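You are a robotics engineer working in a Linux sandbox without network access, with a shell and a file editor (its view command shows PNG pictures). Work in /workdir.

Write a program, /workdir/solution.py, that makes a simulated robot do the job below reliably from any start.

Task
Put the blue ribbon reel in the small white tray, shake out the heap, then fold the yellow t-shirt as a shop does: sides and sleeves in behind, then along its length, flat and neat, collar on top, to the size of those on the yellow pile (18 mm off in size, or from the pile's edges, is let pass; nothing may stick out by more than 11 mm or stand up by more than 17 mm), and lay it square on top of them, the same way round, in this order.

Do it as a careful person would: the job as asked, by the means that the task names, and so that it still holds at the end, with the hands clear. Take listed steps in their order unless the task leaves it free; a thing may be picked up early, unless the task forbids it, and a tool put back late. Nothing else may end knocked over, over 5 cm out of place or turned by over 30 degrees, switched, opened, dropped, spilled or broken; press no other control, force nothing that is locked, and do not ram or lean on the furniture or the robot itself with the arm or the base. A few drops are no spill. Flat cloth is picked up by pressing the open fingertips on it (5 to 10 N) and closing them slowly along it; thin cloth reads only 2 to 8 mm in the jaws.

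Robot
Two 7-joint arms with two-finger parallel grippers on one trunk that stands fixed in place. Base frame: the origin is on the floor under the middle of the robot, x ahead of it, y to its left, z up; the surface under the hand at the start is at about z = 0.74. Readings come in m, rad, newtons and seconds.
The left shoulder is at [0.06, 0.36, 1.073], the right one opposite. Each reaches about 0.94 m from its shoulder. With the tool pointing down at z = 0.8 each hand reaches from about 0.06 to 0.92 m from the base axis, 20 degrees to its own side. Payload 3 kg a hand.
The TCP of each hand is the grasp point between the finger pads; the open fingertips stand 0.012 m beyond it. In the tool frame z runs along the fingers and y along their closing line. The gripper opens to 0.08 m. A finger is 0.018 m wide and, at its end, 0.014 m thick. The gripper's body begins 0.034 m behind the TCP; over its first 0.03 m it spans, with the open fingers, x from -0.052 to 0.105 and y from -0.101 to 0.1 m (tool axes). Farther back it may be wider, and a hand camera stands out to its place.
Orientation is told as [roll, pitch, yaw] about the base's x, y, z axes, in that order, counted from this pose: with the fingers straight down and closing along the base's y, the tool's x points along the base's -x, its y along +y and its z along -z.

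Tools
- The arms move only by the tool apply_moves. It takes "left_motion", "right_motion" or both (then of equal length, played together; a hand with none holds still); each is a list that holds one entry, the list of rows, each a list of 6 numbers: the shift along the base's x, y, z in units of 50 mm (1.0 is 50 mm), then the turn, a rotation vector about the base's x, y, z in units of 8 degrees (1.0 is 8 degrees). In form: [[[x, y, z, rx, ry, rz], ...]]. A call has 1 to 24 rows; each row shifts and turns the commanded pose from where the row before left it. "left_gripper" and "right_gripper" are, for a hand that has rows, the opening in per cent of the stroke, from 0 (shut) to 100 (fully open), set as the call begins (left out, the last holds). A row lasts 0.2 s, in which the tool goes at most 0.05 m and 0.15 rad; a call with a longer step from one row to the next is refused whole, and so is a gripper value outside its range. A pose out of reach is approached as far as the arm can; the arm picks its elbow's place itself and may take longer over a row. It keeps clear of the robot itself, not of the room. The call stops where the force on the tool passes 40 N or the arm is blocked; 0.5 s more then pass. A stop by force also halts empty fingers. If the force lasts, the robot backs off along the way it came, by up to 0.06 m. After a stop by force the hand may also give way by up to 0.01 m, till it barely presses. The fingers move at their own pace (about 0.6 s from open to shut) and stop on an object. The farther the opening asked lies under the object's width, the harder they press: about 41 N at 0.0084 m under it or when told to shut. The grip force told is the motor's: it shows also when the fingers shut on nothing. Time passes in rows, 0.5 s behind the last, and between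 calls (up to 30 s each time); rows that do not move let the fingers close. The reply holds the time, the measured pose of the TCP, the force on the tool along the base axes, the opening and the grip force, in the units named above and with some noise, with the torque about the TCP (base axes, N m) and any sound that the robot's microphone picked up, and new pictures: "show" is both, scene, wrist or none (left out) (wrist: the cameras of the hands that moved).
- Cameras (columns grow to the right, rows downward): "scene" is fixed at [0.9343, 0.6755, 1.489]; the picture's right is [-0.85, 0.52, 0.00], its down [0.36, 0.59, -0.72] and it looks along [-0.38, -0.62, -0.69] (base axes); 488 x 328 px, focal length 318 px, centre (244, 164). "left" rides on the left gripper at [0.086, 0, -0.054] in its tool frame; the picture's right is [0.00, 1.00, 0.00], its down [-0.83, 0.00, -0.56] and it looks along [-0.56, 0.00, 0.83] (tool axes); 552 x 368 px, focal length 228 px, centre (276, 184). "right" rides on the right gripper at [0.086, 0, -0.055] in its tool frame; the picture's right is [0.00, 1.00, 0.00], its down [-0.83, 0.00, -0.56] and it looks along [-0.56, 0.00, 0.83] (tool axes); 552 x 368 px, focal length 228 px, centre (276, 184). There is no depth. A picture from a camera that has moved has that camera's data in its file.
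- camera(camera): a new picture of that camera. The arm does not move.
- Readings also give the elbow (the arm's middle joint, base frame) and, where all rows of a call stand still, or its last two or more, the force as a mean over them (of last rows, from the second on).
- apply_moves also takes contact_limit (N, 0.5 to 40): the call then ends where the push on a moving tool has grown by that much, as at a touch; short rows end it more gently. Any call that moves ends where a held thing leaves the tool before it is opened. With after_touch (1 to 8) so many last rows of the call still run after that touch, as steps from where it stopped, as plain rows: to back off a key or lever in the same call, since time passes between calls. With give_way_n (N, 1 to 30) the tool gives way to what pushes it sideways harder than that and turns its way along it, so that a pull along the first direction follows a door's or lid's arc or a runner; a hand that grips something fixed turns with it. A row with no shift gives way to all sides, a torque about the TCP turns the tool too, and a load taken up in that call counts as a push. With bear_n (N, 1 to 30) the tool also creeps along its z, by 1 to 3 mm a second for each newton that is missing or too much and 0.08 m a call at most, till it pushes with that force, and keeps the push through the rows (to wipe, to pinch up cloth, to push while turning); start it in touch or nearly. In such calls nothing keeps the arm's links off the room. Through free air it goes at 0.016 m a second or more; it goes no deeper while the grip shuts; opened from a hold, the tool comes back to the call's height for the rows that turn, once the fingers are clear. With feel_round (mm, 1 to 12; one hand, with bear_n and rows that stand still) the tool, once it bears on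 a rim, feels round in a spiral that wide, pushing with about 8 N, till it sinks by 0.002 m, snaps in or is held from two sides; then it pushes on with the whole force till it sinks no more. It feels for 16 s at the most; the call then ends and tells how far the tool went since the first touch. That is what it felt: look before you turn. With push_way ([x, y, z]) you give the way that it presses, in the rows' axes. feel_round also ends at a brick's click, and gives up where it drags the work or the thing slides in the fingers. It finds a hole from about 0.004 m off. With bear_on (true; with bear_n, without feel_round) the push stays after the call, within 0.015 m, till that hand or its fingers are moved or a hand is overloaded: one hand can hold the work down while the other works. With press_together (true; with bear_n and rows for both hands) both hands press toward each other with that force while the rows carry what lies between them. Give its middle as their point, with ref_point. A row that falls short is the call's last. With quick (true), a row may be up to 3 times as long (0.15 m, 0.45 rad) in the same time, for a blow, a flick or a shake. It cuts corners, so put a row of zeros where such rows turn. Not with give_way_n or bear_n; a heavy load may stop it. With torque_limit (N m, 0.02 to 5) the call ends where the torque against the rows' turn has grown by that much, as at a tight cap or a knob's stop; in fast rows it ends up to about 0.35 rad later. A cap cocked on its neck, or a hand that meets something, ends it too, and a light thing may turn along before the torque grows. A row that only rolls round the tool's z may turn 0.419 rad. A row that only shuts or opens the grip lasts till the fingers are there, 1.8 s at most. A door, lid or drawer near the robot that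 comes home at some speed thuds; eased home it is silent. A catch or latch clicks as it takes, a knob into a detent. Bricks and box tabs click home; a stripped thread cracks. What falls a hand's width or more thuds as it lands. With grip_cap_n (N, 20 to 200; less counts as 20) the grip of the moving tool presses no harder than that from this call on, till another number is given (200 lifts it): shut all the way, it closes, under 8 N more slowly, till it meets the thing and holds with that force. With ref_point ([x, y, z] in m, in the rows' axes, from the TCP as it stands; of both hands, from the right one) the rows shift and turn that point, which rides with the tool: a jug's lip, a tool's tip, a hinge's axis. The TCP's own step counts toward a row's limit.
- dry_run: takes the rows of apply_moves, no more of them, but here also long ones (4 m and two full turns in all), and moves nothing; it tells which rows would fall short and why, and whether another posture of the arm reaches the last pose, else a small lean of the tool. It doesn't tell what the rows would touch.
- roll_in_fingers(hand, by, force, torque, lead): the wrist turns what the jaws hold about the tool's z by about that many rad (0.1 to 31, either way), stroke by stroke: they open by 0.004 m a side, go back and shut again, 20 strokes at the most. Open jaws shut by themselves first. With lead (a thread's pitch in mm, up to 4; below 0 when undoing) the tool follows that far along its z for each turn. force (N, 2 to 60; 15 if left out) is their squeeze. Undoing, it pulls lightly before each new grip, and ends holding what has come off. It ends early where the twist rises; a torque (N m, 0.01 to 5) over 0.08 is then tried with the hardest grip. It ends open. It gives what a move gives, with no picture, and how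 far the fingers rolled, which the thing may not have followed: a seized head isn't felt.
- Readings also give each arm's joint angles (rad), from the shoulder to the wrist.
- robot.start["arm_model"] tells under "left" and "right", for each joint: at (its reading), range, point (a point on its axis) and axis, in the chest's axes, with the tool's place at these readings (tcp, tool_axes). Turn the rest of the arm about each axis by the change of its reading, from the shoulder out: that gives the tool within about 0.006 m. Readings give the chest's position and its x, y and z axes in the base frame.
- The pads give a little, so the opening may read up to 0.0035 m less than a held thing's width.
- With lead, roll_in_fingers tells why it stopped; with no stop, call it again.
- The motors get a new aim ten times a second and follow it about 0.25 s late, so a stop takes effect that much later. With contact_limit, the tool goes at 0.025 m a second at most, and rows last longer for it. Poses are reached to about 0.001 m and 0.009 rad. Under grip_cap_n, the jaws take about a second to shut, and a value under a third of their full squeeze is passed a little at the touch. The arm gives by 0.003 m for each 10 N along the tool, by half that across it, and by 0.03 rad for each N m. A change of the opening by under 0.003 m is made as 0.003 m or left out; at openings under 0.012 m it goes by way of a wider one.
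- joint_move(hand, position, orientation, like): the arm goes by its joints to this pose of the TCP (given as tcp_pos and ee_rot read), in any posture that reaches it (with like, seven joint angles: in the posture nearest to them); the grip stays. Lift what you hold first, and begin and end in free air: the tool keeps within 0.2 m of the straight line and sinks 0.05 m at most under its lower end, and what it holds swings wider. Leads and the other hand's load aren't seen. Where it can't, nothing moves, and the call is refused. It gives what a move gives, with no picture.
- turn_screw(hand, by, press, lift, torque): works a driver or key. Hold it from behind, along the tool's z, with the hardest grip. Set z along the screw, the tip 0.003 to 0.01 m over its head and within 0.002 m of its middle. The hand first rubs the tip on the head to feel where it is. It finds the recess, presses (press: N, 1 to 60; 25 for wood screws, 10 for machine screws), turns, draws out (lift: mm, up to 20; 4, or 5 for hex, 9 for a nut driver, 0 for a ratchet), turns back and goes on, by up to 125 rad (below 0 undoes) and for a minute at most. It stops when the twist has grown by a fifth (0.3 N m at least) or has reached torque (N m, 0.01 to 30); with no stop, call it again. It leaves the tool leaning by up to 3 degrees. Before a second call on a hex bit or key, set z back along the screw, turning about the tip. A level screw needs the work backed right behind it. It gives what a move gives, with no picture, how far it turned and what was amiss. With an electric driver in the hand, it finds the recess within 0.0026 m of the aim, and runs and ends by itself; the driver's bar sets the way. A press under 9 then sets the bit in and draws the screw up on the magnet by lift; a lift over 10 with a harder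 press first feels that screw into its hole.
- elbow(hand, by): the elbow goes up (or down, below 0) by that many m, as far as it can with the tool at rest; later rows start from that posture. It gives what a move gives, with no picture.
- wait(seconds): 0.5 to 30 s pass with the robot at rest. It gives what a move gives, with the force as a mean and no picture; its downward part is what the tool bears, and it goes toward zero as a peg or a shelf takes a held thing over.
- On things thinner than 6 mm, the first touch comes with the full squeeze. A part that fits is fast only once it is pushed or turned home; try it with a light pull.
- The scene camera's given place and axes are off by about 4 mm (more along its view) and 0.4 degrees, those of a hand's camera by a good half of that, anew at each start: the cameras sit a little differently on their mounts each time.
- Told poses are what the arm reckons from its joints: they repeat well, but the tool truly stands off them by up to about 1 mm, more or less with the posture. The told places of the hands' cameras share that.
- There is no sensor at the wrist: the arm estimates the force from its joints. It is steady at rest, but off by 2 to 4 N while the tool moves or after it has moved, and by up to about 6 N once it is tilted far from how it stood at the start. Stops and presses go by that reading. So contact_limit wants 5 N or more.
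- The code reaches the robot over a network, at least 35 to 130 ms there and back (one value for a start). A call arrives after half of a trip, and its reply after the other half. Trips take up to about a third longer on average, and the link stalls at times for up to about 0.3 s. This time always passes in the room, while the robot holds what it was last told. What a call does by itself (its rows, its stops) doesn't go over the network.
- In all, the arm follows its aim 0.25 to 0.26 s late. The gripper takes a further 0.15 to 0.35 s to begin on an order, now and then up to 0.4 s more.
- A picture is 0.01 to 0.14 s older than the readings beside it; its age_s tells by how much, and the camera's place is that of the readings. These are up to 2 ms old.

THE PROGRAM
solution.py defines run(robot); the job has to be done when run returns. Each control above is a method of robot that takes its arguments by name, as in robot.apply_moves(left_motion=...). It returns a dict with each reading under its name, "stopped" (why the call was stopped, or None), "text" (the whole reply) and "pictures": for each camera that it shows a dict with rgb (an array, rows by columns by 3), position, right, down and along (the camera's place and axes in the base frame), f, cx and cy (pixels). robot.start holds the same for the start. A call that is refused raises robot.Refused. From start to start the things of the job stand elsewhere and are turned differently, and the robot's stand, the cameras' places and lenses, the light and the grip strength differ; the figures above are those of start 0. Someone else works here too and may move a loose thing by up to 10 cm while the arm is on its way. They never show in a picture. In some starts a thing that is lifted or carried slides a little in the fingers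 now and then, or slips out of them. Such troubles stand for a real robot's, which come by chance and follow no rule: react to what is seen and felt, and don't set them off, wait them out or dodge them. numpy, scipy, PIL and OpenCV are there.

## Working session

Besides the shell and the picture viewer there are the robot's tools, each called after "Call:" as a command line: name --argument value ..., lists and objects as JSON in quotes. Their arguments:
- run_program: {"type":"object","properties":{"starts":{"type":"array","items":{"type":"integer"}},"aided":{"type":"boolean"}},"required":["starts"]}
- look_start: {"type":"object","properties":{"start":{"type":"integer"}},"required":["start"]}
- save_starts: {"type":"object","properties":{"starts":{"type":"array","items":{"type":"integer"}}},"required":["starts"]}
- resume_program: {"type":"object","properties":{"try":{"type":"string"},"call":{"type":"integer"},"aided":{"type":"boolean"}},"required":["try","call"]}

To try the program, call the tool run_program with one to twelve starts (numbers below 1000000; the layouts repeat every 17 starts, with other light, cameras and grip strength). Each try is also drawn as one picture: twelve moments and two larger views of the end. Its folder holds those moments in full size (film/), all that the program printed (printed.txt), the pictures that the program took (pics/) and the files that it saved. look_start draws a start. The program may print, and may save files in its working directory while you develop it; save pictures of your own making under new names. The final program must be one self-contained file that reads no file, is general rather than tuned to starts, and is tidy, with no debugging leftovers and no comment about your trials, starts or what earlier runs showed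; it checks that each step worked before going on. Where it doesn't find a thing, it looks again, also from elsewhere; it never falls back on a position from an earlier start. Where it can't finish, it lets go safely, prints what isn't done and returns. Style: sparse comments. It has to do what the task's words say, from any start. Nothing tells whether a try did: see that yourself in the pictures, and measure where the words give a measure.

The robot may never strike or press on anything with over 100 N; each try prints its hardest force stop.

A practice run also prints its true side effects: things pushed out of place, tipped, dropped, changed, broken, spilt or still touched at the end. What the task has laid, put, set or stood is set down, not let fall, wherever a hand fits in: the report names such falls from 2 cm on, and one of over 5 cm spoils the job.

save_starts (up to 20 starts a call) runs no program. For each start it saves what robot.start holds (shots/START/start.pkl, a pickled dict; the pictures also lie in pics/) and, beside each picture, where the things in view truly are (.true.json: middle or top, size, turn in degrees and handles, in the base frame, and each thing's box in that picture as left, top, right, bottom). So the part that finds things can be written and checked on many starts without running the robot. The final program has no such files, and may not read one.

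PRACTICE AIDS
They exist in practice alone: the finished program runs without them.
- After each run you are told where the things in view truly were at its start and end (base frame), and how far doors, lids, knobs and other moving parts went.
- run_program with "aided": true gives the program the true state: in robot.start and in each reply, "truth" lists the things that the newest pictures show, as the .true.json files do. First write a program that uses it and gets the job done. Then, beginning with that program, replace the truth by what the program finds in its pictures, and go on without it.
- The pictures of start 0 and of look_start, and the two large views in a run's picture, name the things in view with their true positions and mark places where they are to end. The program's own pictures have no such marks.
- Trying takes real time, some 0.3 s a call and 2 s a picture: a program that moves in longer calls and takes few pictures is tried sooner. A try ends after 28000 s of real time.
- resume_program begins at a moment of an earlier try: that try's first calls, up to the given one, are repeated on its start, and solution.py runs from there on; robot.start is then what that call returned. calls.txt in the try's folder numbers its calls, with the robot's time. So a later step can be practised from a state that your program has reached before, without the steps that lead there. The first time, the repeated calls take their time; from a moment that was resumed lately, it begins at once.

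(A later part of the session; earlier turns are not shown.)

```bash
cd /workdir; cat src/d_job.py
```

```text
class Job:
    def __init__(self, robot):
        self.arms = Arms(robot)
        self.near = self.left = self.mat = self.pile = self.tray = None
        self.home = self.zone = None

    def views(self, y, spread=0.2, x=None):
        """Pictures from both hands, held side by side high over the table."""
        x = max(0.45, self.near + 0.17) if x is None else x
        self.arms.rise(HANDS, 0.88, 100)
        self.arms.move({hand: [(np.array([x, y + spread * SIDE[hand], 1.22]), turned(0, -10))]
                        for hand in HANDS}, 100)
        self.arms.right_elbows()
        return [self.arms.picture(hand) for hand in HANDS]

    def on_table(self):
        x, y = GRID[..., 0], GRID[..., 1]
        return (x > self.near - 0.03) & (x < self.near + 0.75) & (y < self.left + 0.03)

    def survey(self):
        for x, y in ((0.45, 0), (0.5, -0.15), (0.4, 0.15)):
            pictures = self.views(y, 0.28, x)
            piles = [found for found in map(find_pile, pictures) if found]
            if not piles:
                continue
            self.mat, self.pile = min(piles, key=lambda found: np.abs(found[0].size - MAT_SIZE).sum())
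            maps = [Map(picture, TABLE) for picture in pictures]
            x, y = self.mat.centre
            self.left = find_edge(maps, 1, (y + 0.17, 0.8), (x - 0.15, x + 0.5))
            self.near = self.left and find_edge(maps, 0, (x, 0.15), (-0.6, self.left))
            if self.near:
                return pictures
        raise Trouble("the pile and the table's edges were not found")

    def hover(self, hand, point, z, yaw=0.0):
        """Picture with the hand's camera about over a point, at height z."""
        rotation = turned(yaw, -10)
        self.arms.rise([hand], 0.9)
        self.arms.move({hand: [(at(point + 0.02 * heading(yaw), z - 0.07), rotation)]})
        return self.arms.picture(hand)

    def park(self, hand):
        self.arms.rise([hand], 0.9)
        self.arms.move({hand: [(np.array([0.42, 0.5 * SIDE[hand], 1.08]), turned())]})

    def reel_in(self, picture, region):
        """Where the reel stands, on the pile or on the table; None if it is not seen."""
        on_pile = painted(corners(self.pile, 0.005))
        found = [(find_reel(picture, z + REEL_HEIGHT, region & part), z)
                 for z, part in ((PILE_TOP, on_pile), (TABLE, ~grown(on_pile, 0.02)))]
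        (point, score), z = max(found, key=lambda item: item[0][1])
        return at(point, z) if score > 0.35 else None

    def look_for_tray(self, pictures):
        region = self.on_table() & ~painted(corners(self.mat, 0.02))
        for y in (None, -0.35, 0.0):
            if y is not None:
                pictures = self.views(y, 0.25)
            for picture in pictures[::-1]:
                self.tray = find_tray(picture, region) or self.tray
                if self.tray:
                    return
        raise Trouble("the tray was not found")

    def pick_reel(self, hand, reel, lean):
        arms = self.arms
        for height in (0.13, 0.05, 0.05, 0.05):
            rotation = turned(bearing(from_shoulder(hand, reel)), lean)
            arms.move({hand: [(reel + rotation.apply(UP) * height + 0.015 * UP, rotation)]}, 100)
            seen = self.reel_in(arms.picture(hand), np.linalg.norm(GRID - reel[:2], axis=2) < 0.16)
            if seen is None:
                raise Trouble("the reel was lost from sight")
            moved, reel = np.linalg.norm(seen - reel), seen
            if height < 0.1 and moved < 0.01:
                break
        arms.move({hand: [(reel + rotation.apply(UP) * height + 0.015 * UP, rotation)
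                          for height in (0.03, 0)]}, step=0.025)
        arms.grip([hand], 0)
        if not 0.035 < arms.gap(hand) < 0.056:
            raise Trouble("the reel is not in the hand")

    def put_reel(self, hand, lean):
        arms = self.arms
        arms.rise([hand], 0.9)
        for _ in range(4):
            goal = at(self.tray.centre, TABLE + 0.019)
            rotation = turned(bearing(from_shoulder(hand, goal)), lean)
            arms.move({hand: [(goal + rotation.apply(UP) * 0.14, rotation)]})
            self.tray = find_tray(arms.picture(hand), np.linalg.norm(GRID - goal[:2], axis=2) < 0.25,
                                  held=True) or self.tray
            goal = at(self.tray.centre, goal[2])
            arms.move({hand: [(goal + rotation.apply(UP) * 0.05, rotation)]})
            view = Map(arms.picture(hand), TABLE + 0.016, held=True)
            if view.grey[view.seen & painted(corners(self.tray, -0.012))].mean() > 0.8:
                break
        else:
            raise Trouble("the tray was lost from sight")
        arms.move({hand: [(goal + 0.012 * UP, rotation)]}, step=0.025)
        arms.play({hand: [np.r_[-0.004 * UP, 0, 0, 0]] * 5}, contact_limit=5)
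        arms.grip([hand], 80)
        arms.move({hand: [(goal + rotation.apply(UP) * 0.16, rotation)]})

    def reel_in_tray(self, picture):
        return find_reel(picture, TABLE + 0.004 + REEL_HEIGHT, painted(corners(self.tray, -0.02)))[1] > 0.35

    def move_reel(self, pictures):
        hand = "right"
        for _ in range(5):
            self.look_for_tray(pictures)
            if any(map(self.reel_in_tray, pictures)):
                return
            found = [self.reel_in(picture, self.on_table()) for picture in pictures]
            reel = next((point for point in found if point is not None), None)
            try:
                if reel is None:
                    raise Trouble("the reel was not found")
                goal = at(self.tray.centre, TABLE + 0.02)
                out = bearing(from_shoulder(hand, goal))
                lean = next((lean for lean in range(0, 18, 2) if strain(hand, goal, turned(out, lean)) < 0.97), 18)
                self.park(other(hand))
                self.pick_reel(hand, reel, lean)
                self.put_reel(hand, lean)
                if self.reel_in_tray(self.arms.picture(hand)):
                    return
            except Trouble as trouble:
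                print("Trying the reel again:", trouble)
            pictures = self.views(-0.1, 0.28)
        raise Trouble("the reel is not in the tray")

    def shirt_in(self, pictures):
        """The loose shirt's patch on the table, and its print."""
        maps = [Map(picture, TABLE + 0.004) for picture in pictures]
        pile = np.zeros(SHAPE, bool)
        for picture in pictures:
            eye, top = picture["position"], corners(self.pile, 0.014)
            shadow = eye[:2] + (top - eye[:2]) * (eye[2] - TABLE) / (eye[2] - PILE_TOP)
            pile |= painted(cv2.convexHull(np.vstack([top, shadow]).astype("f4"))[:, 0])
        cloth = agreed(maps, lambda view: view.yellow | view.pink) & ~pile
        lines = outlines(grown(grown(grown(cloth, 0.004), -0.008), 0.004), 0.008)
        if not lines:
            raise Trouble("the shirt was not found")
        mask = painted(lines[0])
        return mask, agreed(maps, lambda view: view.pink) & mask

    def plan_room(self):
        """Where the mat is to stand while the shirt is spread, and the middle of the room this gives."""
        half = np.ptp(corners(self.mat)[:, 1]) / 2
        y, tray = self.mat.centre[1], self.tray.centre[1] + 0.1
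        to_left = np.clip(-0.04 + 0.3 + half, y, self.left - 0.1)
        to_right = np.clip(-0.3 - half, tray + half, y)
        plans = []
        for stand, low, high in ((to_left, tray, to_left - half), (to_right, to_right + half, self.left)):
            room = min(0.3, (high - low) / 2)
            middle = np.clip(0, low + room, high - room)
            plans.append((abs(middle) + 5 * (0.3 - room), stand, middle))
        return min(plans)[1:]

    def look_at_pile(self, hand):
        found = find_pile(self.hover(hand, self.mat.centre, 1.15))
        if not found:
            raise Trouble("the pile was lost from sight")
        self.mat, self.pile = found

    def push_mat(self, hand, centre, yaw):
        """Slide the mat sideways with two fingertips on its edge."""
        arms, side = self.arms, np.sign(centre[1] - self.mat.centre[1])
        way = unit(centre - self.mat.centre)

        def pose(centre, yaw, back, z):
            inward = side * heading(yaw + 90)
            point = centre - way * (MAT_SIZE[1] / 2 + 0.0115 + back) / (way @ inward)
            return at(point, z), turned(yaw - 90 * SIDE[hand], 12, bearing(inward))

        start = self.mat.centre, self.mat.yaw
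        arms.move({hand: [pose(*start, 0.025, 0.88), pose(*start, 0.02, TABLE + 0.025)]}, 100)
        z = TABLE + 0.0148
        arms.move({hand: [pose(*start, 0.018, z), pose(*start, -0.005, z)]}, step=0.008)
        arms.move({hand: [pose(centre, yaw, 0, z)]}, step=0.02)
        arms.move({hand: [pose(centre, yaw, 0.02, z + 0.005), pose(centre, yaw, 0.03, 0.9)]})
        shift = centre - self.mat.centre
        self.mat = self.mat._replace(centre=centre)
        self.pile = self.pile._replace(centre=self.pile.centre + shift)

    def lift_heap(self, mask):
        arms, hand = self.arms, "left"
        line, sharp = tips(mask)
        cost = [strain(hand, at(point, TABLE), turned(0, 0)) for point in line]
        usable = (line[:, 1] < self.left - 0.04) & (line[:, 0] > self.near + 0.03)
        usable &= line[:, 0] < line[:, 0].mean()
        tip = line[np.argmax(sharp + usable - 3 * np.maximum(np.array(cost) - 1.03, 0))]
        spot = inside_tip(mask, tip)
        arms.pinch({hand: level(hand, at(spot, TABLE), bearing(from_shoulder(hand, spot)))}, 70, clear=0.03)
        hold = np.array([self.near + 0.2, min(spot[1], 0.4), 1.38])
        arms.move({hand: [reaching(hand, at(spot, 0.9), 0), reaching(hand, at(hold, 1.15), 0),
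                          reaching(hand, hold, 0)]})
        arms.shake([hand], 3)

    def trail(self, hand):
        """Lay the shirt, hanging from one hand, out in a line."""
        side = SIDE[hand]
        first = np.array([self.near + 0.04, self.zone - 0.24 * side, 1.33])
        last = np.array([min(self.near + 0.42, 0.72), self.zone + 0.24 * side, TABLE + 0.035])
        yaw = -38 * side
        self.arms.move({hand: [reaching(hand, first, yaw)]})
        self.arms.move({hand: [reaching(hand, first + (last - first) * part, yaw)
                               for part in (0.33, 0.67, 1)]}, step=0.035)
        self.arms.grip([hand], 70)
        return unit((first - last)[:2])

    def pinch_pair(self, first, second, opening):
        """Pinch two points, each with the hand that suits it, closing across the line between them."""
        choices = []
        for spots in ((first, second), (second, first)):
            angle = wrap(bearing(spots[0] - spots[1]) - 90)
            poses = {hand: level(hand, at(spot, TABLE + TIP), angle - 90 * SIDE[hand])
                     for hand, spot in zip(HANDS, spots)}
            worst = max(strain(hand, *pose) for hand, pose in poses.items())
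            if abs(angle) < 115:
                choices.append((max(worst, 0.95) + abs(angle) / 2000, angle, poses))
        _, angle, poses = min(choices, key=lambda choice: choice[0])
        self.arms.move({hand: [(at(point, 0.98), rotation)] for hand, (point, rotation) in poses.items()}, opening)
        self.arms.pinch(poses, opening, clear=0.02)
        return poses

    def pair(self, middle, width, angle=0.0):
        return {hand: reaching(hand, middle + at(heading(angle + 90), 0) * SIDE[hand] * width / 2,
                               angle - 90 * SIDE[hand]) for hand in HANDS}

    def move_pair(self, stations, step=0.047):
        self.arms.move({hand: [station[hand] for station in stations] for hand in HANDS}, step=step)
        if not self.arms.holding(HANDS):
            raise Trouble("the shirt slipped out of a hand")

    def span(self):
        left, right = self.arms.position("left"), self.arms.position("right")
        return (left + right) / 2, np.linalg.norm(left - right), wrap(bearing(left - right) - 90)

    def hang(self, stretch):
        """Lift the shirt by both hands, draw it taut and shake it out."""
        middle, width, angle = self.span()
        width -= 0.01
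        top = np.array([self.near + 0.14, self.zone, 1.27])
        self.move_pair([self.pair(at(middle + (top - middle) * part, z), width, angle * (1 - part))
                        for part, z in ((0, 0.88), (0.3, 1.02), (0.65, 1.15), (1, top[2]))])
        if stretch:
            count = int(np.clip((0.62 - width) / 0.02, 1, 20))
            rows = [np.array([0, 0.02, 0, 0, 0, 0])] * count
            self.arms.play({"left": rows}, contact_limit=7)
            width = self.span()[1] - 0.02
            self.move_pair([self.pair(top, width)])
        self.arms.shake(HANDS)
        return width

    def lay(self, width, far, drop=0.5):
        first = np.array([max(0.27, far - drop - 0.03), self.zone, TABLE + drop + 0.02])
        last = np.array([far, self.zone, TABLE + 0.035])
        self.move_pair([self.pair(first, width)])
        self.move_pair([self.pair(first + (last - first) * part, width) for part in (0.33, 0.67, 1)], 0.04)
        self.arms.grip(HANDS, 60)
        self.arms.move({hand: [(self.arms.position(hand) + [0.015, 0, 0.05], None)] for hand in HANDS})
```

```bash
cd /workdir; cat dev/hook.py dev/x1.py dev/x2.py dev/x3.py; cat dev/build.sh dev/show.sh dev/off.py
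```

```text
import builtins, os, time
_log = open('log.txt', 'a')
_T0 = time.time()
def print(*a, **k): builtins.print(*a, **k, file=_log, flush=True)
def startno(): return int(os.getcwd().split('start')[-1].split('_')[0])
_n = [0]
class Spy:
    def __init__(s, r): s.r = r; s.Refused = r.Refused; s.start = r.start; s.truth = None
    def __getattr__(s, name):
        def call(**k):
            r = getattr(s.r, name)(**k); _n[0] += 1
            if r.get('truth') and name == 'camera': s.truth = r['truth']
            if name == 'apply_moves':
                extra = [l for l in r['text'].split('\n') if ': [' not in l and 'finger_' not in l and not l.startswith('time') and l.strip()]
                print('  #%d t=%.1f' % (_n[0], r['time']), {a: b for a, b in k.items() if 'motion' not in a}, *['%s %s %s F%s g%.4f' % (h[0], np.round(r[h+'_tcp_pos'], 3).tolist(), np.round(np.degrees(r[h+'_ee_rot'])).astype(int).tolist(), r[h+'_ft_force'], r[h+'_finger_gap']) for h in HANDS if h+'_motion' in k], r['stopped'] or '', ' / '.join(extra)[:260])
            else: print('  #%d t=%.1f %s %s' % (_n[0], r.get('time', 0), name, k), *([r.get(h + '_elbow') for h in HANDS] if name != 'camera' or k['camera'] == 'left' else []), *([r['text'][-150:].replace('\n', ' / ')] if name in ('elbow', 'joint_move') else []))
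            return r
        return call
def truth(job, tag='', names=('yellow t-shirt',)):
    for t in job.arms.robot.truth or []:
        if t['name'] in names and 'centre' in t:
            print('TRUE', tag, t['name'], {k: t[k] for k in ('own_corners', 'neck', 'lies_open', 'top_z', 'centre', 'yaw', 'corners') if k in t and (k != 'corners' or tag.startswith('p'))}, 'real %.0f' % (time.time() - _T0))
def dump(tag, pictures, marks=(), lines=(), z=TABLE + 0.004):
    maps = [Map(p, z) for p in pictures]
    w = sum(m.seen[..., None] * 1.0 for m in maps)
    im = np.ascontiguousarray((sum(m.rgb * m.seen[..., None] for m in maps) / np.maximum(w, 1)).astype('u1'))
    for l in lines: cv2.polylines(im, [np.round(cells(l)).astype('i4')], True, (0, 0, 255), 1)
    for p in marks: cv2.circle(im, tuple(np.round(cells(p[:2])).astype(int).tolist()), 4, (255, 0, 0), -1)
    im = im[30:440, 340:860][::-1, ::-1].copy()
    cv2.putText(im, 's%d %s' % (startno(), tag), (4, 14), 0, 0.5, (255, 0, 0), 1)
    cv2.imwrite('v%03d_%s.png' % (_n[0], tag.split()[0]), im[..., ::-1])
GRIPS = np.array([[0.103, 0.243], [-0.22, 0.152]])
HALF = 0.1075

def resume(robot):
    job = Job(Spy(robot))
    if startno() == 9:
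        job.near, job.left, job.zone = 0.252, 0.534, -0.04
        job.mat = Box(np.array([0.48, 0.396]), -4, MAT_SIZE)
    else:
        job.near, job.left, job.zone = 0.25, 0.282, 0.0
        job.mat = Box(np.array([0.535, -0.428]), 18, MAT_SIZE)
    job.pile = Box(job.mat.centre, job.mat.yaw, np.array([0.244, 0.215]))
    return job

def look(job, tag, shape=SHIRT, x=None, spread=0.2):
    pictures = job.views(job.zone, spread, x)
    mask, pink = job.shirt_in(pictures)
    lie = fit_shirt(mask, shape)
    truth(job, 'p ' + tag); print(tag, lie, 'pink', pink.sum())
    dump(tag, pictures, lines=[placed(lie, shape)])
    return mask, pink, lie

def corner(mask, lie, point, direction, inset):
    line = outlines(mask)[0]
    guess, way = placed(lie, point), unit(np.array(direction) @ axes(lie.yaw))
    tip = line[np.argmax(line @ way - 0.5 * np.linalg.norm(line - guess, axis=1))]
    return tip + inset * unit(inside_tip(mask, tip) - tip)

def side_spots(mask, lie, s):
    return [corner(mask, lie, CUFF * [1, s], [0.1, s], 0.022), corner(mask, lie, HEM * [1, s], [-1, s], 0.024)]

def take_side(job, mask, lie, s, opening=40):
    spots = side_spots(mask, lie, s)
    collar = 1 if heading(lie.yaw)[1] > 0 else -1
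    hands = [hand_on(collar), hand_on(-collar)]
    skew = wrap(lie.yaw - 90 * collar)
    poses = {h: level(h, at(p, TABLE + TIP), skew - 90 * SIDE[h]) for h, p in zip(hands, spots)}
    job.arms.move({h: [(at(p, 0.98), r)] for h, (p, r) in poses.items()}, opening)
    job.arms.pinch(poses, opening, clear=0.016)
    return hands, collar, spots

def station(job, hands, collar, x, z, slope, way, reach=True):
    """cuff at x,z; hem lower by the width difference, along slope (90 hanging, 0 flat)"""
    out = {}
    for h, (a, b) in zip(hands, GRIPS):
        d = GRIPS[0, 1] - b
        p = np.array([x - way * d * np.cos(np.radians(slope)), job.zone + collar * a, z - d * np.sin(np.radians(slope))])
        out[h] = reaching(h, p, -90 * SIDE[h])
    return out

def lift_side(job, hands, collar):
    arms = job.arms
    top = station(job, hands, collar, job.near + 0.14, 1.30, 90, 1)
    now = {h: arms.position(h) for h in hands}
    sts = []
    for part, zp in ((0, 0.2), (0.3, 0.5), (0.65, 0.78), (1, 1)):
        sts.append({h: reaching(h, at(now[h] + (top[h][0] - now[h]) * part, now[h][2] + (top[h][0][2] - now[h][2]) * zp), -90 * SIDE[h]) for h in hands})
    job.move_pair(sts)
    arms.shake(HANDS)

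def lay_side(job, hands, collar, end, way):
    first = end - way * 0.53
    if way > 0: first = max(first, 0.25)
    job.move_pair([station(job, hands, collar, first, 1.28, 90, way)])
    job.arms.play({h: [STILL] * 4 for h in HANDS})
    sts = [station(job, hands, collar, first + (end - first) * p, 1.28 + (0.772 - 1.28) * p, sl, way) for p, sl in ((0.25, 90), (0.5, 80), (0.75, 60), (0.9, 25), (1, 0))]
    job.move_pair(sts, 0.04)

def let_go(job, way, opening=45, rise=0.06):
    arms = job.arms
    arms.grip(HANDS, opening)
    arms.move({h: [(arms.position(h) + at(way * 0.012, 0.006), None), (arms.position(h) + at(way * 0.02, rise), None)] for h in HANDS}, step=0.025)

def fold_side(job, hands, line, inward, apex=(0.75, 0.85), short=0.0):
    """fold held points over a line through `line` point, normal `inward`"""
    arms = job.arms; ways = {}
    for h, k in zip(hands, apex):
        p = arms.position(h)[:2]; r = (line - p) @ inward
        yaw = bearing(inward) - 90 * SIDE[h]; yaw = wrap(yaw + 90 * SIDE[h], 180) - 90 * SIDE[h]
        way = []
        for t in np.radians([20, 45, 70, 90, 110, 135, 160, 180]):
            q = p + inward * (r - r * np.cos(t) - short * t / np.pi)
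            z = 0.756 + (0.770 - 0.756) * t / np.pi + k * r * np.sin(t)
            way.append((at(q, z), turned(yaw, 20 * max(0, t / np.pi * 1.5 - 0.5), bearing(-inward))))
        ways[h] = way
    arms.move(ways, step=0.025)
    arms.picture('scene')
    let_go(job, inward, 40)

def folded(shape, s):
    keep = shape.copy()
    keep[:, 1] = s * np.minimum(s * keep[:, 1], HALF)
    return keep
def on_edge(mask, point, way, inset):
    """last cloth along `way` through point"""
    ts = np.arange(-0.08, 0.08, 0.001)
    pts = point + ts[:, None] * way
    c, r = np.round(cells(pts)).astype(int).T
    inside = mask[r, c]
    return pts[np.flatnonzero(inside).max()] - inset * way

def line_spots(mask, lie, s, b=HALF):
    up = heading(lie.yaw)
    return [on_edge(mask, placed(lie, [0.216, s * b]), up, 0.018), on_edge(mask, placed(lie, [-0.2375, s * b]), -up, 0.018)]

def take_line(job, spots, opening=45):
    spots = sorted(spots, key=lambda p: -p[1])
    skew = wrap(bearing(spots[0] - spots[1]) - 90)
    poses = {h: level(h, at(p, TABLE + TIP), skew - 90 * SIDE[h]) for h, p in zip(HANDS, spots)}
    job.arms.move({h: [(at(p, 0.95), r)] for h, (p, r) in poses.items()}, opening)
    job.arms.pinch(poses, opening, clear=0.016)

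def bar(middle, width, angle=0.0, lean=None, towards=0, vee=0):
    out = {}
    for h in HANDS:
        p = middle + at(heading(angle + 90), 0) * SIDE[h] * width / 2
        yaw = angle - 90 * SIDE[h]
        out[h] = reaching(h, p, yaw) if lean is None else (p, turned(0, lean, towards) * turned(yaw, vee))
    return out

def hang_line(job, x, width):
    middle, w0, angle = job.span()
    top = np.array([x, job.zone, 1.17])
    job.move_pair([bar(at(middle + (top - middle) * part, z), w0 + (width - w0) * part, angle * (1 - part))
                   for part, z in ((0, 0.85), (0.3, 0.98), (0.65, 1.09), (1, top[2]))])
    job.arms.shake(HANDS)

def lay_line(job, width, end, way):
    first = max(0.26, end - way * 0.41)
    y = job.zone
    job.move_pair([bar(np.array([first, y, 1.135]), width)], 0.035)
    job.arms.play({h: [STILL] * 4 for h in HANDS})
    low = end - way * 0.04
    sts = [bar(np.array([first + (low - first) * p, y, 1.135 + (0.785 - 1.135) * p]), width) for p in (0.33, 0.67)]
    sts += [bar(np.array([low, y, 0.785]), width, 0, 12, 90 + 90 * way), bar(np.array([end, y, 0.77]), width, 0, 22, 90 + 90 * way)]
    job.move_pair(sts, 0.035)

def stroke_off(job, way, opening=30):
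    arms = job.arms
    arms.grip(HANDS, opening)
    arms.move({h: [(arms.position(h) + at(way * 0.04, 0.0), None), (arms.position(h) + at(way * 0.045, 0.04), None), (arms.position(h) + at(way * 0.03, 0.11), turned(-90 * SIDE[h]))] for h in HANDS}, step=0.03)

def tuck(job, inward):
    middle, width, angle = job.span()
    def st(d, z, lean=0): return bar(at(middle[:2] + inward * d, z), width + 0.004, angle, lean, bearing(inward))
    job.move_pair([st(0.01, 0.79), st(0.08, 0.875), st(0.15, 0.915), st(0.19, 0.915)], 0.03)
    job.arms.picture('scene')
    job.move_pair([st(0.17, 0.89), st(0.10, 0.83, 6), st(0.04, 0.785, 15), st(0.005, 0.771, 22)], 0.025)
    stroke_off(job, -inward)

def strip_box(mask, yaw):
    return enclosing(outlines(mask)[0], yaw)

def fold_edge(mask, lie, s):
    """sideways place of the edge on side s at the shoulder and at the hem"""
    local = (outlines(mask)[0] - lie.centre) @ axes(lie.yaw).T
    pts = local[(local[:, 1] * s > 0.05) & (local[:, 0] > -0.2) & (local[:, 0] < 0.17)]
    k = np.polyfit(pts[:, 0], s * pts[:, 1], 1)
    return np.polyval(k, [0.2, -0.22])

def dry(job, stations):
    arms = job.arms; out = {}
    for h in HANDS:
        p, r = arms.position(h), arms.rotation(h); rr = []
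        for st in stations:
            q, s = st[h]
            rr.append((np.r_[q - p, (s * r.inv()).as_rotvec()] / ([0.05] * 3 + [np.radians(8)] * 3)).tolist()); p, r = q, s
        out[h + '_motion'] = [rr]
    r = arms.robot.r.dry_run(**out); _n[0] += 1
    print('dry', r['text'][:130].replace('\n', ' | '))
    return 'short' not in r['text']
def tandem(mid, width, angle, vee=14, tilts=(0, 0), way=-90):
    """tilts: lean of (left, right) fingers towards bearing way"""
    st = bar(mid, width, angle, 0, 0, vee)
    return {h: (st[h][0], turned(0, t, way) * st[h][1]) for h, t in zip(HANDS, tilts)}
def apart(st, d): return {h: (p + [0, d * SIDE[h], 0], r) for h, (p, r) in st.items()}
def go(job, sts, grip=None, step=0.047): job.arms.move({h: [st[h] for st in sts] for h in HANDS}, grip, step)
def tandem_approach(job, st, opening):
    def lifted(z): return {h: (at(p, z), r) for h, (p, r) in st.items()}
    go(job, [apart(lifted(1.03), 0.16), apart(lifted(0.88), 0.13), lifted(0.87)], opening)
def leave(job):
    arms = job.arms
    st = {h: (at(arms.position(h), 0.88), None) for h in HANDS}
    go(job, [st, apart(st, 0.14)])
def closeup(job, tag, y, x=0.55):
    pictures = job.views(y, 0.13, x)
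    mask, pink = job.shirt_in(pictures)
    box = enclosing(outlines(mask)[0], 90)
    truth(job, 'p ' + tag); print(tag, box)
    dump(tag, pictures, lines=[corners(box)], z=0.755)
    return mask, box
def survey_packet(job, tag, centre, hand='right', z=1.0):
    arms = job.arms
    job.park(other(hand))
    ims = []
    for d in ((0, -0.05), (0, 0.05)):
        arms.move({hand: [(at(centre + d + np.array([0.02, 0]), z), turned(0, -10))]}, 100)
        ims.append(arms.picture(hand))
    truth(job, 'p ' + tag)
    arms.move({hand: [(at(centre + np.array([0.05, 0]), 0.9), turned(0, 0))]}, 100)
    arms.picture(hand)
    return ims
def holdbar(mid, width, angle, vee=14, own=0):
    out = {}
    for h, (p, r) in bar(mid, width, angle, 0, 0, vee).items():
        r = turned(0, own, -90 * SIDE[h]) * r
        way = bearing(from_shoulder(h, p))
        for lean in range(0, 50, 2):
            q = turned(0, lean, way) * r
            if strain(h, p, q) < 0.97: break
        out[h] = p, q
    return out
def stereo_pair(job, tag, centre, hand, z=1.0):
    arms = job.arms
    job.park(other(hand))
    for d in ((0, -0.05), (0, 0.05)):
        arms.move({hand: [(at(centre + d + np.array([0.0, 0]), z), turned(0, -10))]}, 100)
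        arms.picture(hand)
    truth(job, 'p ' + tag, ('yellow t-shirt', 'folded yellow t-shirt'))
#!/bin/sh
cd /workdir; cat src/*.py dev/hook.py "$@" > solution.py; python3 -m py_compile solution.py && rm -rf __pycache__
#!/bin/sh
# show.sh [run] : log and montage
cd /workdir; d=${1:+runs/$1}; d=${d:-$(ls -d runs/* | tail -1)}; date; echo $d
cut -c1-${W:-400} $d/log.txt; tail -5 $d/printed.txt | cut -c1-300
rm -f /tmp/a.png; python3 dev/mont.py ${C:-3} ${PW:-520} ${PH:-380} $(ls $d/pics/*scene.png $d/v*.png 2>/dev/null | grep -v /000_)
import sys,json,pickle,time,glob,os,re; sys.path.insert(0,'/workdir/dev')
from util import loadpic
from mont import mont
exec(''.join(open(f).read() for f in sorted(glob.glob('/workdir/src/*.py'))))
def pairs(run):
    fs=sorted(glob.glob(f'/workdir/runs/{run}/pics/*.png')); out=[]
    for a,b in zip(fs,fs[1:]):
        if a.endswith('left.png') and b.endswith('right.png') and '/000_' not in a:
            A,B=loadpic(a),loadpic(b)
            if A['position'][2]>1.2 and B['position'][2]>1.2: out.append((os.path.basename(a)[:3],[A,B]))
    return out
def fake(pictures):
    job=Job.__new__(Job); f=[x for x in map(find_pile,pictures) if x]
    job.mat,job.pile=min(f,key=lambda found: np.abs(found[0].size - MAT_SIZE).sum()) if f else (None,Box(np.array([0.5,0.9]),0,np.array([.2,.2])))
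    return job
def draw(tag,pictures,marks=(),lines=(),z=TABLE+0.004,crop=(30,440,400,800)):
    maps=[Map(p,z) for p in pictures]; w=sum(m.seen[...,None]*1.0 for m in maps)
    im=np.ascontiguousarray((sum(m.rgb*m.seen[...,None] for m in maps)/np.maximum(w,1)).astype('u1'))
    for l,c in zip(lines,[(0,0,255),(255,0,0),(0,150,0),(0,0,0)]): cv2.polylines(im,[np.round(cells(l)).astype('i4')],True,c,1)
    for p in marks: cv2.circle(im,tuple(np.round(cells(p[:2])).astype(int).tolist()),4,(255,0,0),-1)
    im=im[crop[0]:crop[1],crop[2]:crop[3]][::-1,::-1].copy(); cv2.putText(im,tag,(4,14),0,0.45,(255,255,255),1)
    return im[...,::-1].copy()
```

```bash
cd /workdir; for f in 12 19 20 23 27; do echo "=== e$f"; cat dev/e$f.py; done; ls runs shots; cat dev/util.py dev/mont.py dev/stereo.py
```

```text
=== e12
def run(robot):
    job = Job(Spy(robot)); arms = job.arms
    try:
        pictures = job.survey(); print(job.near, job.left, job.mat, job.pile)
        job.move_reel(pictures)
        job.look_at_pile('right'); print(job.mat, job.pile); truth(job, 'pile', ('grey pile mat', 'folded yellow t-shirt'))
        pictures = job.views(0.1, 0.25)
        mask, _ = job.shirt_in(pictures); dump('heap', pictures, lines=outlines(mask))
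        stand, job.zone = job.plan_room(); print('room', stand, job.zone)
        job.park('right')
        job.lift_heap(mask)
        job.home = job.mat
        arms.move({'left': [reaching('left', np.array([job.near + 0.2, min(0.5, job.left - 0.05), 1.38]), 0)]})
        job.push_mat('right', np.array([job.mat.centre[0], stand]), job.mat.yaw)
        job.park('right')
        back = job.trail('left')
        pictures = job.views(job.zone); truth(job, 'pile', ('grey pile mat', 'folded yellow t-shirt'))
        job.mat, job.pile = find_pile(pictures[0 if stand > job.zone else 1]) or (job.mat, job.pile); print(job.mat, job.pile)
        keep = None
        for n in range(4):
            mask, pink = job.shirt_in(pictures); truth(job, 'round%d' % n)
            line = outlines(mask)[0]
            if keep is None:
                old, new = farthest(line, -back), farthest(line, back)
            else:
                old, new = farthest(line, [0.8, keep]), farthest(line, [-1, 0.35 * keep])
            old, new = inside_tip(mask, old), inside_tip(mask, new)
            dump('round%d' % n, pictures, [old, new], [line])
            if n == 3: break
            poses = job.pinch_pair(old, new, 55)
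            keep = 1 if np.linalg.norm(poses['left'][0][:2] - new) < 0.01 else -1
            width = job.hang(True); print('width', width)
            job.lay(width, min(0.78, job.near + 0.48), 0.46)
            pictures = job.views(job.zone)
    except Trouble as t:
        print('TROUBLE', t); arms.picture('scene')
=== e19
def run(robot):
    job = resume(robot); arms = job.arms; _n[0] += 82
    try:
        mask, pink, lie = look(job, 'begin')
        s = -1 if heading(lie.yaw + 90)[0] > 0 else 1
        for way in (-1, 1):
            if way > 0: s = -s
            spots = line_spots(mask, lie, s); print(spots)
            take_line(job, spots)
            hang_line(job, 0.5, 0.42)
            lay_line(job, 0.42, 0.565 + way * HALF, way)
            stroke_off(job, np.array([way, 0.0]))
            shape = folded(SHIRT, s)
            mask, pink, lie = look(job, 'side1', shape)
        spots = line_spots(mask, lie, -s); print(spots)
        take_line(job, spots)
        tuck(job, s * heading(lie.yaw + 90))
        shape = folded(shape, -s)
        mask, pink, lie2 = look(job, 'side2', shape)
        box = strip_box(mask, lie.yaw); print(box)
        collar = 1 if heading(box.yaw)[1] > 0 else -1
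        angle = wrap(box.yaw)
        poses = bar(at(box.centre, TABLE + TIP), 0.175, angle, 0, 0, 10)
        arms.move({h: [(at(p + (p - at(box.centre, p[2])) * 0.8, 1.0), turned(angle / 2 - 90 * SIDE[h])), (at(p, 0.9), r)] for h, (p, r) in poses.items()}, 60)
        arms.pinch(poses, 60, clear=0.025)
        job.move_pair([bar(at(box.centre, z), 0.178, angle, 0, 0, 10) for z in (0.85, 1.02)], 0.03)
        arms.picture('scene')
        job.move_pair([bar(np.array([0.6, job.zone, 1.02]) * p + (1 - p) * at(box.centre, 1.02), 0.178, angle * (1 - p), 0, 0, 10) for p in (0.33, 0.67, 1)], 0.03)
        arms.picture('scene')
        job.move_pair([bar(np.array([x, job.zone, z]), 0.178, 0, lean, 0, 10) for x, z, lean in ((0.72, 1.0, 0), (0.69, 0.97, 0), (0.57, 0.86, 5), (0.48, 0.795, 15), (0.45, 0.782, 22))], 0.025)
        arms.picture('scene')
        stroke_off(job, np.array([-1.0, 0]), 45)
        look(job, 'packet', shape)
        job.park('left')
        arms.move({'right': [(np.array([0.65, job.zone, 0.92]), turned(0, 0))]}); arms.picture('right'); arms.picture('scene')
    except Trouble as t:
        print('TROUBLE', t); arms.picture('scene')
=== e20
def run(robot):
    job = resume(robot); arms = job.arms; _n[0] += 114
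    try:
        s = -1
        shape = folded(SHIRT, s)
        mask, pink, lie = look(job, 'begin', shape)
        e = fold_edge(mask, lie, s); print('edge', e)
        up = heading(lie.yaw)
        spots = [on_edge(mask, placed(lie, [0.216, s * (e[0] - 0.207)]), up, 0.018), on_edge(mask, placed(lie, [-0.2375, s * (e[1] - 0.207)]), -up, 0.018)]; print(spots)
        take_line(job, spots)
        tuck(job, s * heading(lie.yaw + 90))
        shape = folded(shape, -s)
        mask, pink, lie2 = look(job, 'side2', shape)
        box = strip_box(mask, lie.yaw); print(box, fold_edge(mask, lie, s), fold_edge(mask, lie, -s))
        angle = wrap(box.yaw)
        poses = bar(at(box.centre, TABLE + TIP), 0.175, angle, 0, 0, 10)
        arms.move({h: [(at(p + (p - at(box.centre, p[2])) * 0.8, 1.0), turned(angle / 2 - 90 * SIDE[h])), (at(p, 0.9), r)] for h, (p, r) in poses.items()}, 60)
        arms.pinch(poses, 60, clear=0.025)
        job.move_pair([bar(at(box.centre, z), 0.178, angle, 0, 0, 10) for z in (0.85, 1.02)], 0.03)
        arms.picture('scene')
        job.move_pair([bar(np.array([0.6, job.zone, 1.02]) * p + (1 - p) * at(box.centre, 1.02), 0.178, angle * (1 - p), 0, 0, 10) for p in (0.33, 0.67, 1)], 0.03)
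        arms.picture('scene')
        job.move_pair([bar(np.array([x, job.zone, z]), 0.178, 0, lean, 0, 10) for x, z, lean in ((0.72, 1.0, 0), (0.69, 0.97, 0), (0.57, 0.86, 5), (0.48, 0.795, 15), (0.45, 0.782, 22))], 0.025)
        arms.picture('scene')
        stroke_off(job, np.array([-1.0, 0]), 45)
        look(job, 'packet', shape)
        job.park('left')
        arms.move({'right': [(np.array([0.65, job.zone, 0.92]), turned(0, 0))]}); arms.picture('right'); arms.picture('scene')
    except Trouble as t:
        print('TROUBLE', t); arms.picture('scene')
=== e23
def run(robot):
    job = resume(robot); arms = job.arms; _n[0] += 135
    try:
        mid = np.array([0.573, -0.029 - 0.006]); u = np.array([0, -1.0])
        st = tandem(at(mid, TABLE + TIP), 0.175, 90.3)
        tandem_approach(job, st, 55)
        arms.pinch(st, 55, clear=0.025)
        path = [tandem(at(mid + u * d, z), 0.177, 90.3, 14, t) for d, z, t in ((-0.005, 0.79, (0, 0)), (-0.05, 0.86, (2, -4)), (-0.1, 0.91, (4, -10)))]
        job.move_pair(path, 0.03)
        arms.picture('scene')
        path = [tandem(at(mid + u * d, z), 0.177, 90.3, 14, t) for d, z, t in ((-0.03, 0.915, (6, -8)), (0.09, 0.90, (10, -8)))]
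        job.move_pair(path, 0.03)
        arms.picture('scene')
        path = [tandem(at(mid + u * d, z), 0.177, 90.3, 14, t) for d, z, t in ((0.18, 0.855, (10, -8)), (0.25, 0.80, (10, -8)), (0.27, 0.782, (10, -8)))]
        job.move_pair(path, 0.03)
        arms.picture('scene')
        arms.grip(HANDS, 40)
        arms.move({h: [(arms.position(h) + at(u * 0.02, 0.005), None), (arms.position(h) + at(u * 0.02, 0.05), None)] for h in HANDS}, step=0.03)
        leave(job)
        closeup(job, 'packet', -0.15)
        arms.picture('scene')
    except Trouble as t:
        print('TROUBLE', t); arms.picture('scene')
=== e27
def run(robot):
    job = resume(robot); arms = job.arms; _n[0] += 147
    try:
        def st(x, y, z, a): return holdbar(np.array([x, y, z]), 0.177, a, 14, 8 * abs(a) / 90)
        A = [st(0.573, -0.27, 0.86, 90), st(0.58, -0.23, 0.895, 90), st(0.6, -0.18, 0.895, 60), st(0.61, -0.11, 0.895, 20), st(0.61, -0.02, 0.895, -10)]
        B = [st(0.61, 0.15, 0.895, -20), st(0.61, 0.33, 0.895, -15), st(0.60, 0.41, 0.895, 10)]
        Cc = [st(0.52, 0.40, 0.895, 0), st(0.43, 0.398, 0.87, -3), st(0.369, 0.401, 0.832, -3)]
        dry(job, A + B + Cc)
        for part in (A, B, Cc):
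            job.move_pair(part, 0.025)
            arms.picture('scene'); arms.picture('right')
        arms.grip(HANDS, 40)
        u = np.array([-1.0, 0])
        arms.move({h: [(arms.position(h) + at(u * 0.02, 0.005), None), (arms.position(h) + at(u * 0.02, 0.08), None)] for h in HANDS}, step=0.03)
        arms.move({'right': [(np.array([0.42, 0.0, 1.0]), turned(30))]})
        stereo_pair(job, 'packet', np.array([0.479, 0.396]), 'left', 1.05)
    except Trouble as t:
        print('TROUBLE', t); arms.picture('scene')
runs:
002_start0
003_start0
004_start0
004_start2
004_start4
004_start6
005_start0
005_start13
005_start2
005_start5
005_start6
005_start8
006_start13
007_start13
008_start13
009_start13
010_start13
011_start0
011_start1
011_start10
011_start11
011_start12
011_start14
011_start15
011_start16
011_start2
011_start3
011_start8
011_start9
012_start0
012_start9
013_start0
013_start10
013_start3
013_start9
014_start9
015_start10
015_start16
015_start3
015_start9
016_start9
017_start9
018_start9
019_start9
020_start9
021_start9
022_start9
023_start9
024_start9
025_start9
026_start9
027_start9
028_start9

shots:
0
1
10
11
12
13
14
15
16
2
3
4
5
6
7
8
9
import numpy as np, cv2, pickle, json
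def project(p, P):
    P=np.asarray(P,float); d=P-np.asarray(p['position'])
    z=d@np.asarray(p['along'])
    return np.stack([p['cx']+p['f']*(d@np.asarray(p['right']))/z, p['cy']+p['f']*(d@np.asarray(p['down']))/z],-1), z
def ortho(p,z=0.74,x=(0.2,1.2),y=(-1.1,0.8),res=0.002):
    xs=np.arange(x[1],x[0],-res); ys=np.arange(y[1],y[0],-res)
    X,Y=np.meshgrid(xs,ys,indexing='ij')
    uv,d=project(p,np.stack([X,Y,np.full_like(X,z)],-1))
    uv[d<0.01]=-100
    return cv2.remap(p['rgb'],(uv[...,0]-.5).astype('f4'),(uv[...,1]-.5).astype('f4'),cv2.INTER_LINEAR)
def grid(im,x,y,res,step=0.1):
    im=im.copy()
    for v in np.arange(np.ceil(x[0]/step)*step,x[1],step):
        r=int((x[1]-v)/res); cv2.line(im,(0,r),(12,r),(255,0,0),1); cv2.putText(im,'%.1f'%v,(14,r+4),0,0.4,(255,0,0))
        for w in np.arange(np.ceil(y[0]/step)*step,y[1],step):
            cv2.circle(im,(int((y[1]-w)/res),r),1,(255,0,0),-1)
    for v in np.arange(np.ceil(y[0]/step)*step,y[1],step):
        c=int((y[1]-v)/res); cv2.putText(im,'%.1f'%v,(c-12,12),0,0.4,(255,0,0))
    return im
def loadpic(path):
    p=json.load(open(path.replace('.png','.json')))
    p={k:np.array(v) if isinstance(v,list) else v for k,v in p.items()}
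    p['rgb']=cv2.imread(path)[...,::-1].copy()
    return p
def save(path,im): cv2.imwrite(path,im[...,::-1] if im.ndim==3 else im)
import sys,glob,cv2,numpy as np,os
def mont(files,out='/tmp/a.png',cols=3,w=488,h=326):
    ims=[]
    for f in files:
        im=cv2.imread(f) if isinstance(f,str) else f
        s=min(w/im.shape[1],h/im.shape[0]); im=cv2.resize(im,None,fx=s,fy=s,interpolation=cv2.INTER_AREA if s<1 else cv2.INTER_CUBIC)
        c=np.zeros((h,w,3),'u1'); c[:im.shape[0],:im.shape[1]]=im[:h,:w]
        if isinstance(f,str): cv2.putText(c,f.replace('runs/','').replace('pics/','').replace('start','s')[:-4][-34:],(3,12),0,0.42,(0,0,255),1)
        ims.append(c)
    while len(ims)%cols: ims.append(np.zeros((h,w,3),'u1'))
    cv2.imwrite(out,np.vstack([np.hstack(ims[i:i+cols]) for i in range(0,len(ims),cols)]))
if __name__=='__main__':
    mont(sys.argv[4:],cols=int(sys.argv[1]),w=int(sys.argv[2]),h=int(sys.argv[3]))
import sys; sys.path.insert(0,'/workdir/dev')
import numpy as np, cv2
from util import loadpic
def warp(p,X,Y,z):
    off=np.dstack([X,Y,np.broadcast_to(z,X.shape)])-p['position']; d=off@p['along']
    c=p['cx']+p['f']*(off@p['right'])/d-0.5; r=p['cy']+p['f']*(off@p['down'])/d-0.5
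    return c.astype('f4'),r.astype('f4')
def stereo(ps,centre,half=0.17,zs=np.arange(0.73,0.86,0.001),cell=0.001,sig=5):
    a=np.arange(half,-half,-cell); X,Y=np.meshgrid(centre[0]+a,centre[1]+a,indexing='ij')
    gs=[]
    for p in ps:
        g=np.log(p['rgb'].astype('f4')+4); g=cv2.GaussianBlur(g,(0,0),0.6)-cv2.GaussianBlur(g,(0,0),3); gs.append(g[...,0]+g[...,1])
    vol=[]
    for z in zs:
        w=[cv2.remap(g,*warp(p,X,Y,z),cv2.INTER_LINEAR) for g,p in zip(gs,ps)]; s=0;n=0
        B=lambda x: cv2.GaussianBlur(x,(0,0),sig); v=[B(x*x) for x in w]
        for i in range(len(w)):
            for j in range(i): s=s+B(w[i]*w[j])/np.sqrt(v[i]*v[j]+1e-9); n+=1
        vol.append(s/n)
    vol=np.array(vol); H=zs[vol.argmax(0)].astype('f4'); H=cv2.medianBlur(H,5); q=vol.max(0)
    rgb=np.mean([cv2.remap(p['rgb'],*warp(p,X,Y,H),cv2.INTER_LINEAR) for p in ps],0).astype('u1')
    return X,Y,H,q,rgb
def report(ps,centre,base=0.74,tag=''):
    X,Y,H,q,rgb=stereo(ps,centre,zs=np.arange(base-0.012,base+0.06,0.001))
    l=np.log(rgb.astype('f4')+4); warm=l[...,1]-l[...,2]; green=l[...,1]-l[...,0]
    m=((np.minimum(warm+2*green,warm-0.2)>0.21)|((warm<0)&(green<-0.45)))&(q>0.35)
    m=cv2.erode(cv2.morphologyEx(m.astype('u1'),cv2.MORPH_CLOSE,np.ones((5,5))),np.ones((5,5)))>0
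    h=(H[m]-base)*1000; txt=tag+' h p10/50/75/90/99 %s'%np.round(np.percentile(h,[10,50,75,90,99])).astype(int)
    print(txt)
    col=cv2.applyColorMap(np.clip((H-base)/0.045*255,0,255).astype('u1'),cv2.COLORMAP_JET); col[q<0.35]=0
    im=np.hstack([rgb[...,::-1],col]).copy(); cv2.putText(im,txt,(4,14),0,0.45,(255,255,255),1)
    return im
if __name__=='__main__':
    ps=[loadpic(f) for f in sys.argv[4:]]
    im=report(ps,np.array([float(sys.argv[1]),float(sys.argv[2])]),float(sys.argv[3]))
    cv2.imwrite('/tmp/a.png',cv2.resize(im,None,fx=2,fy=2))
```

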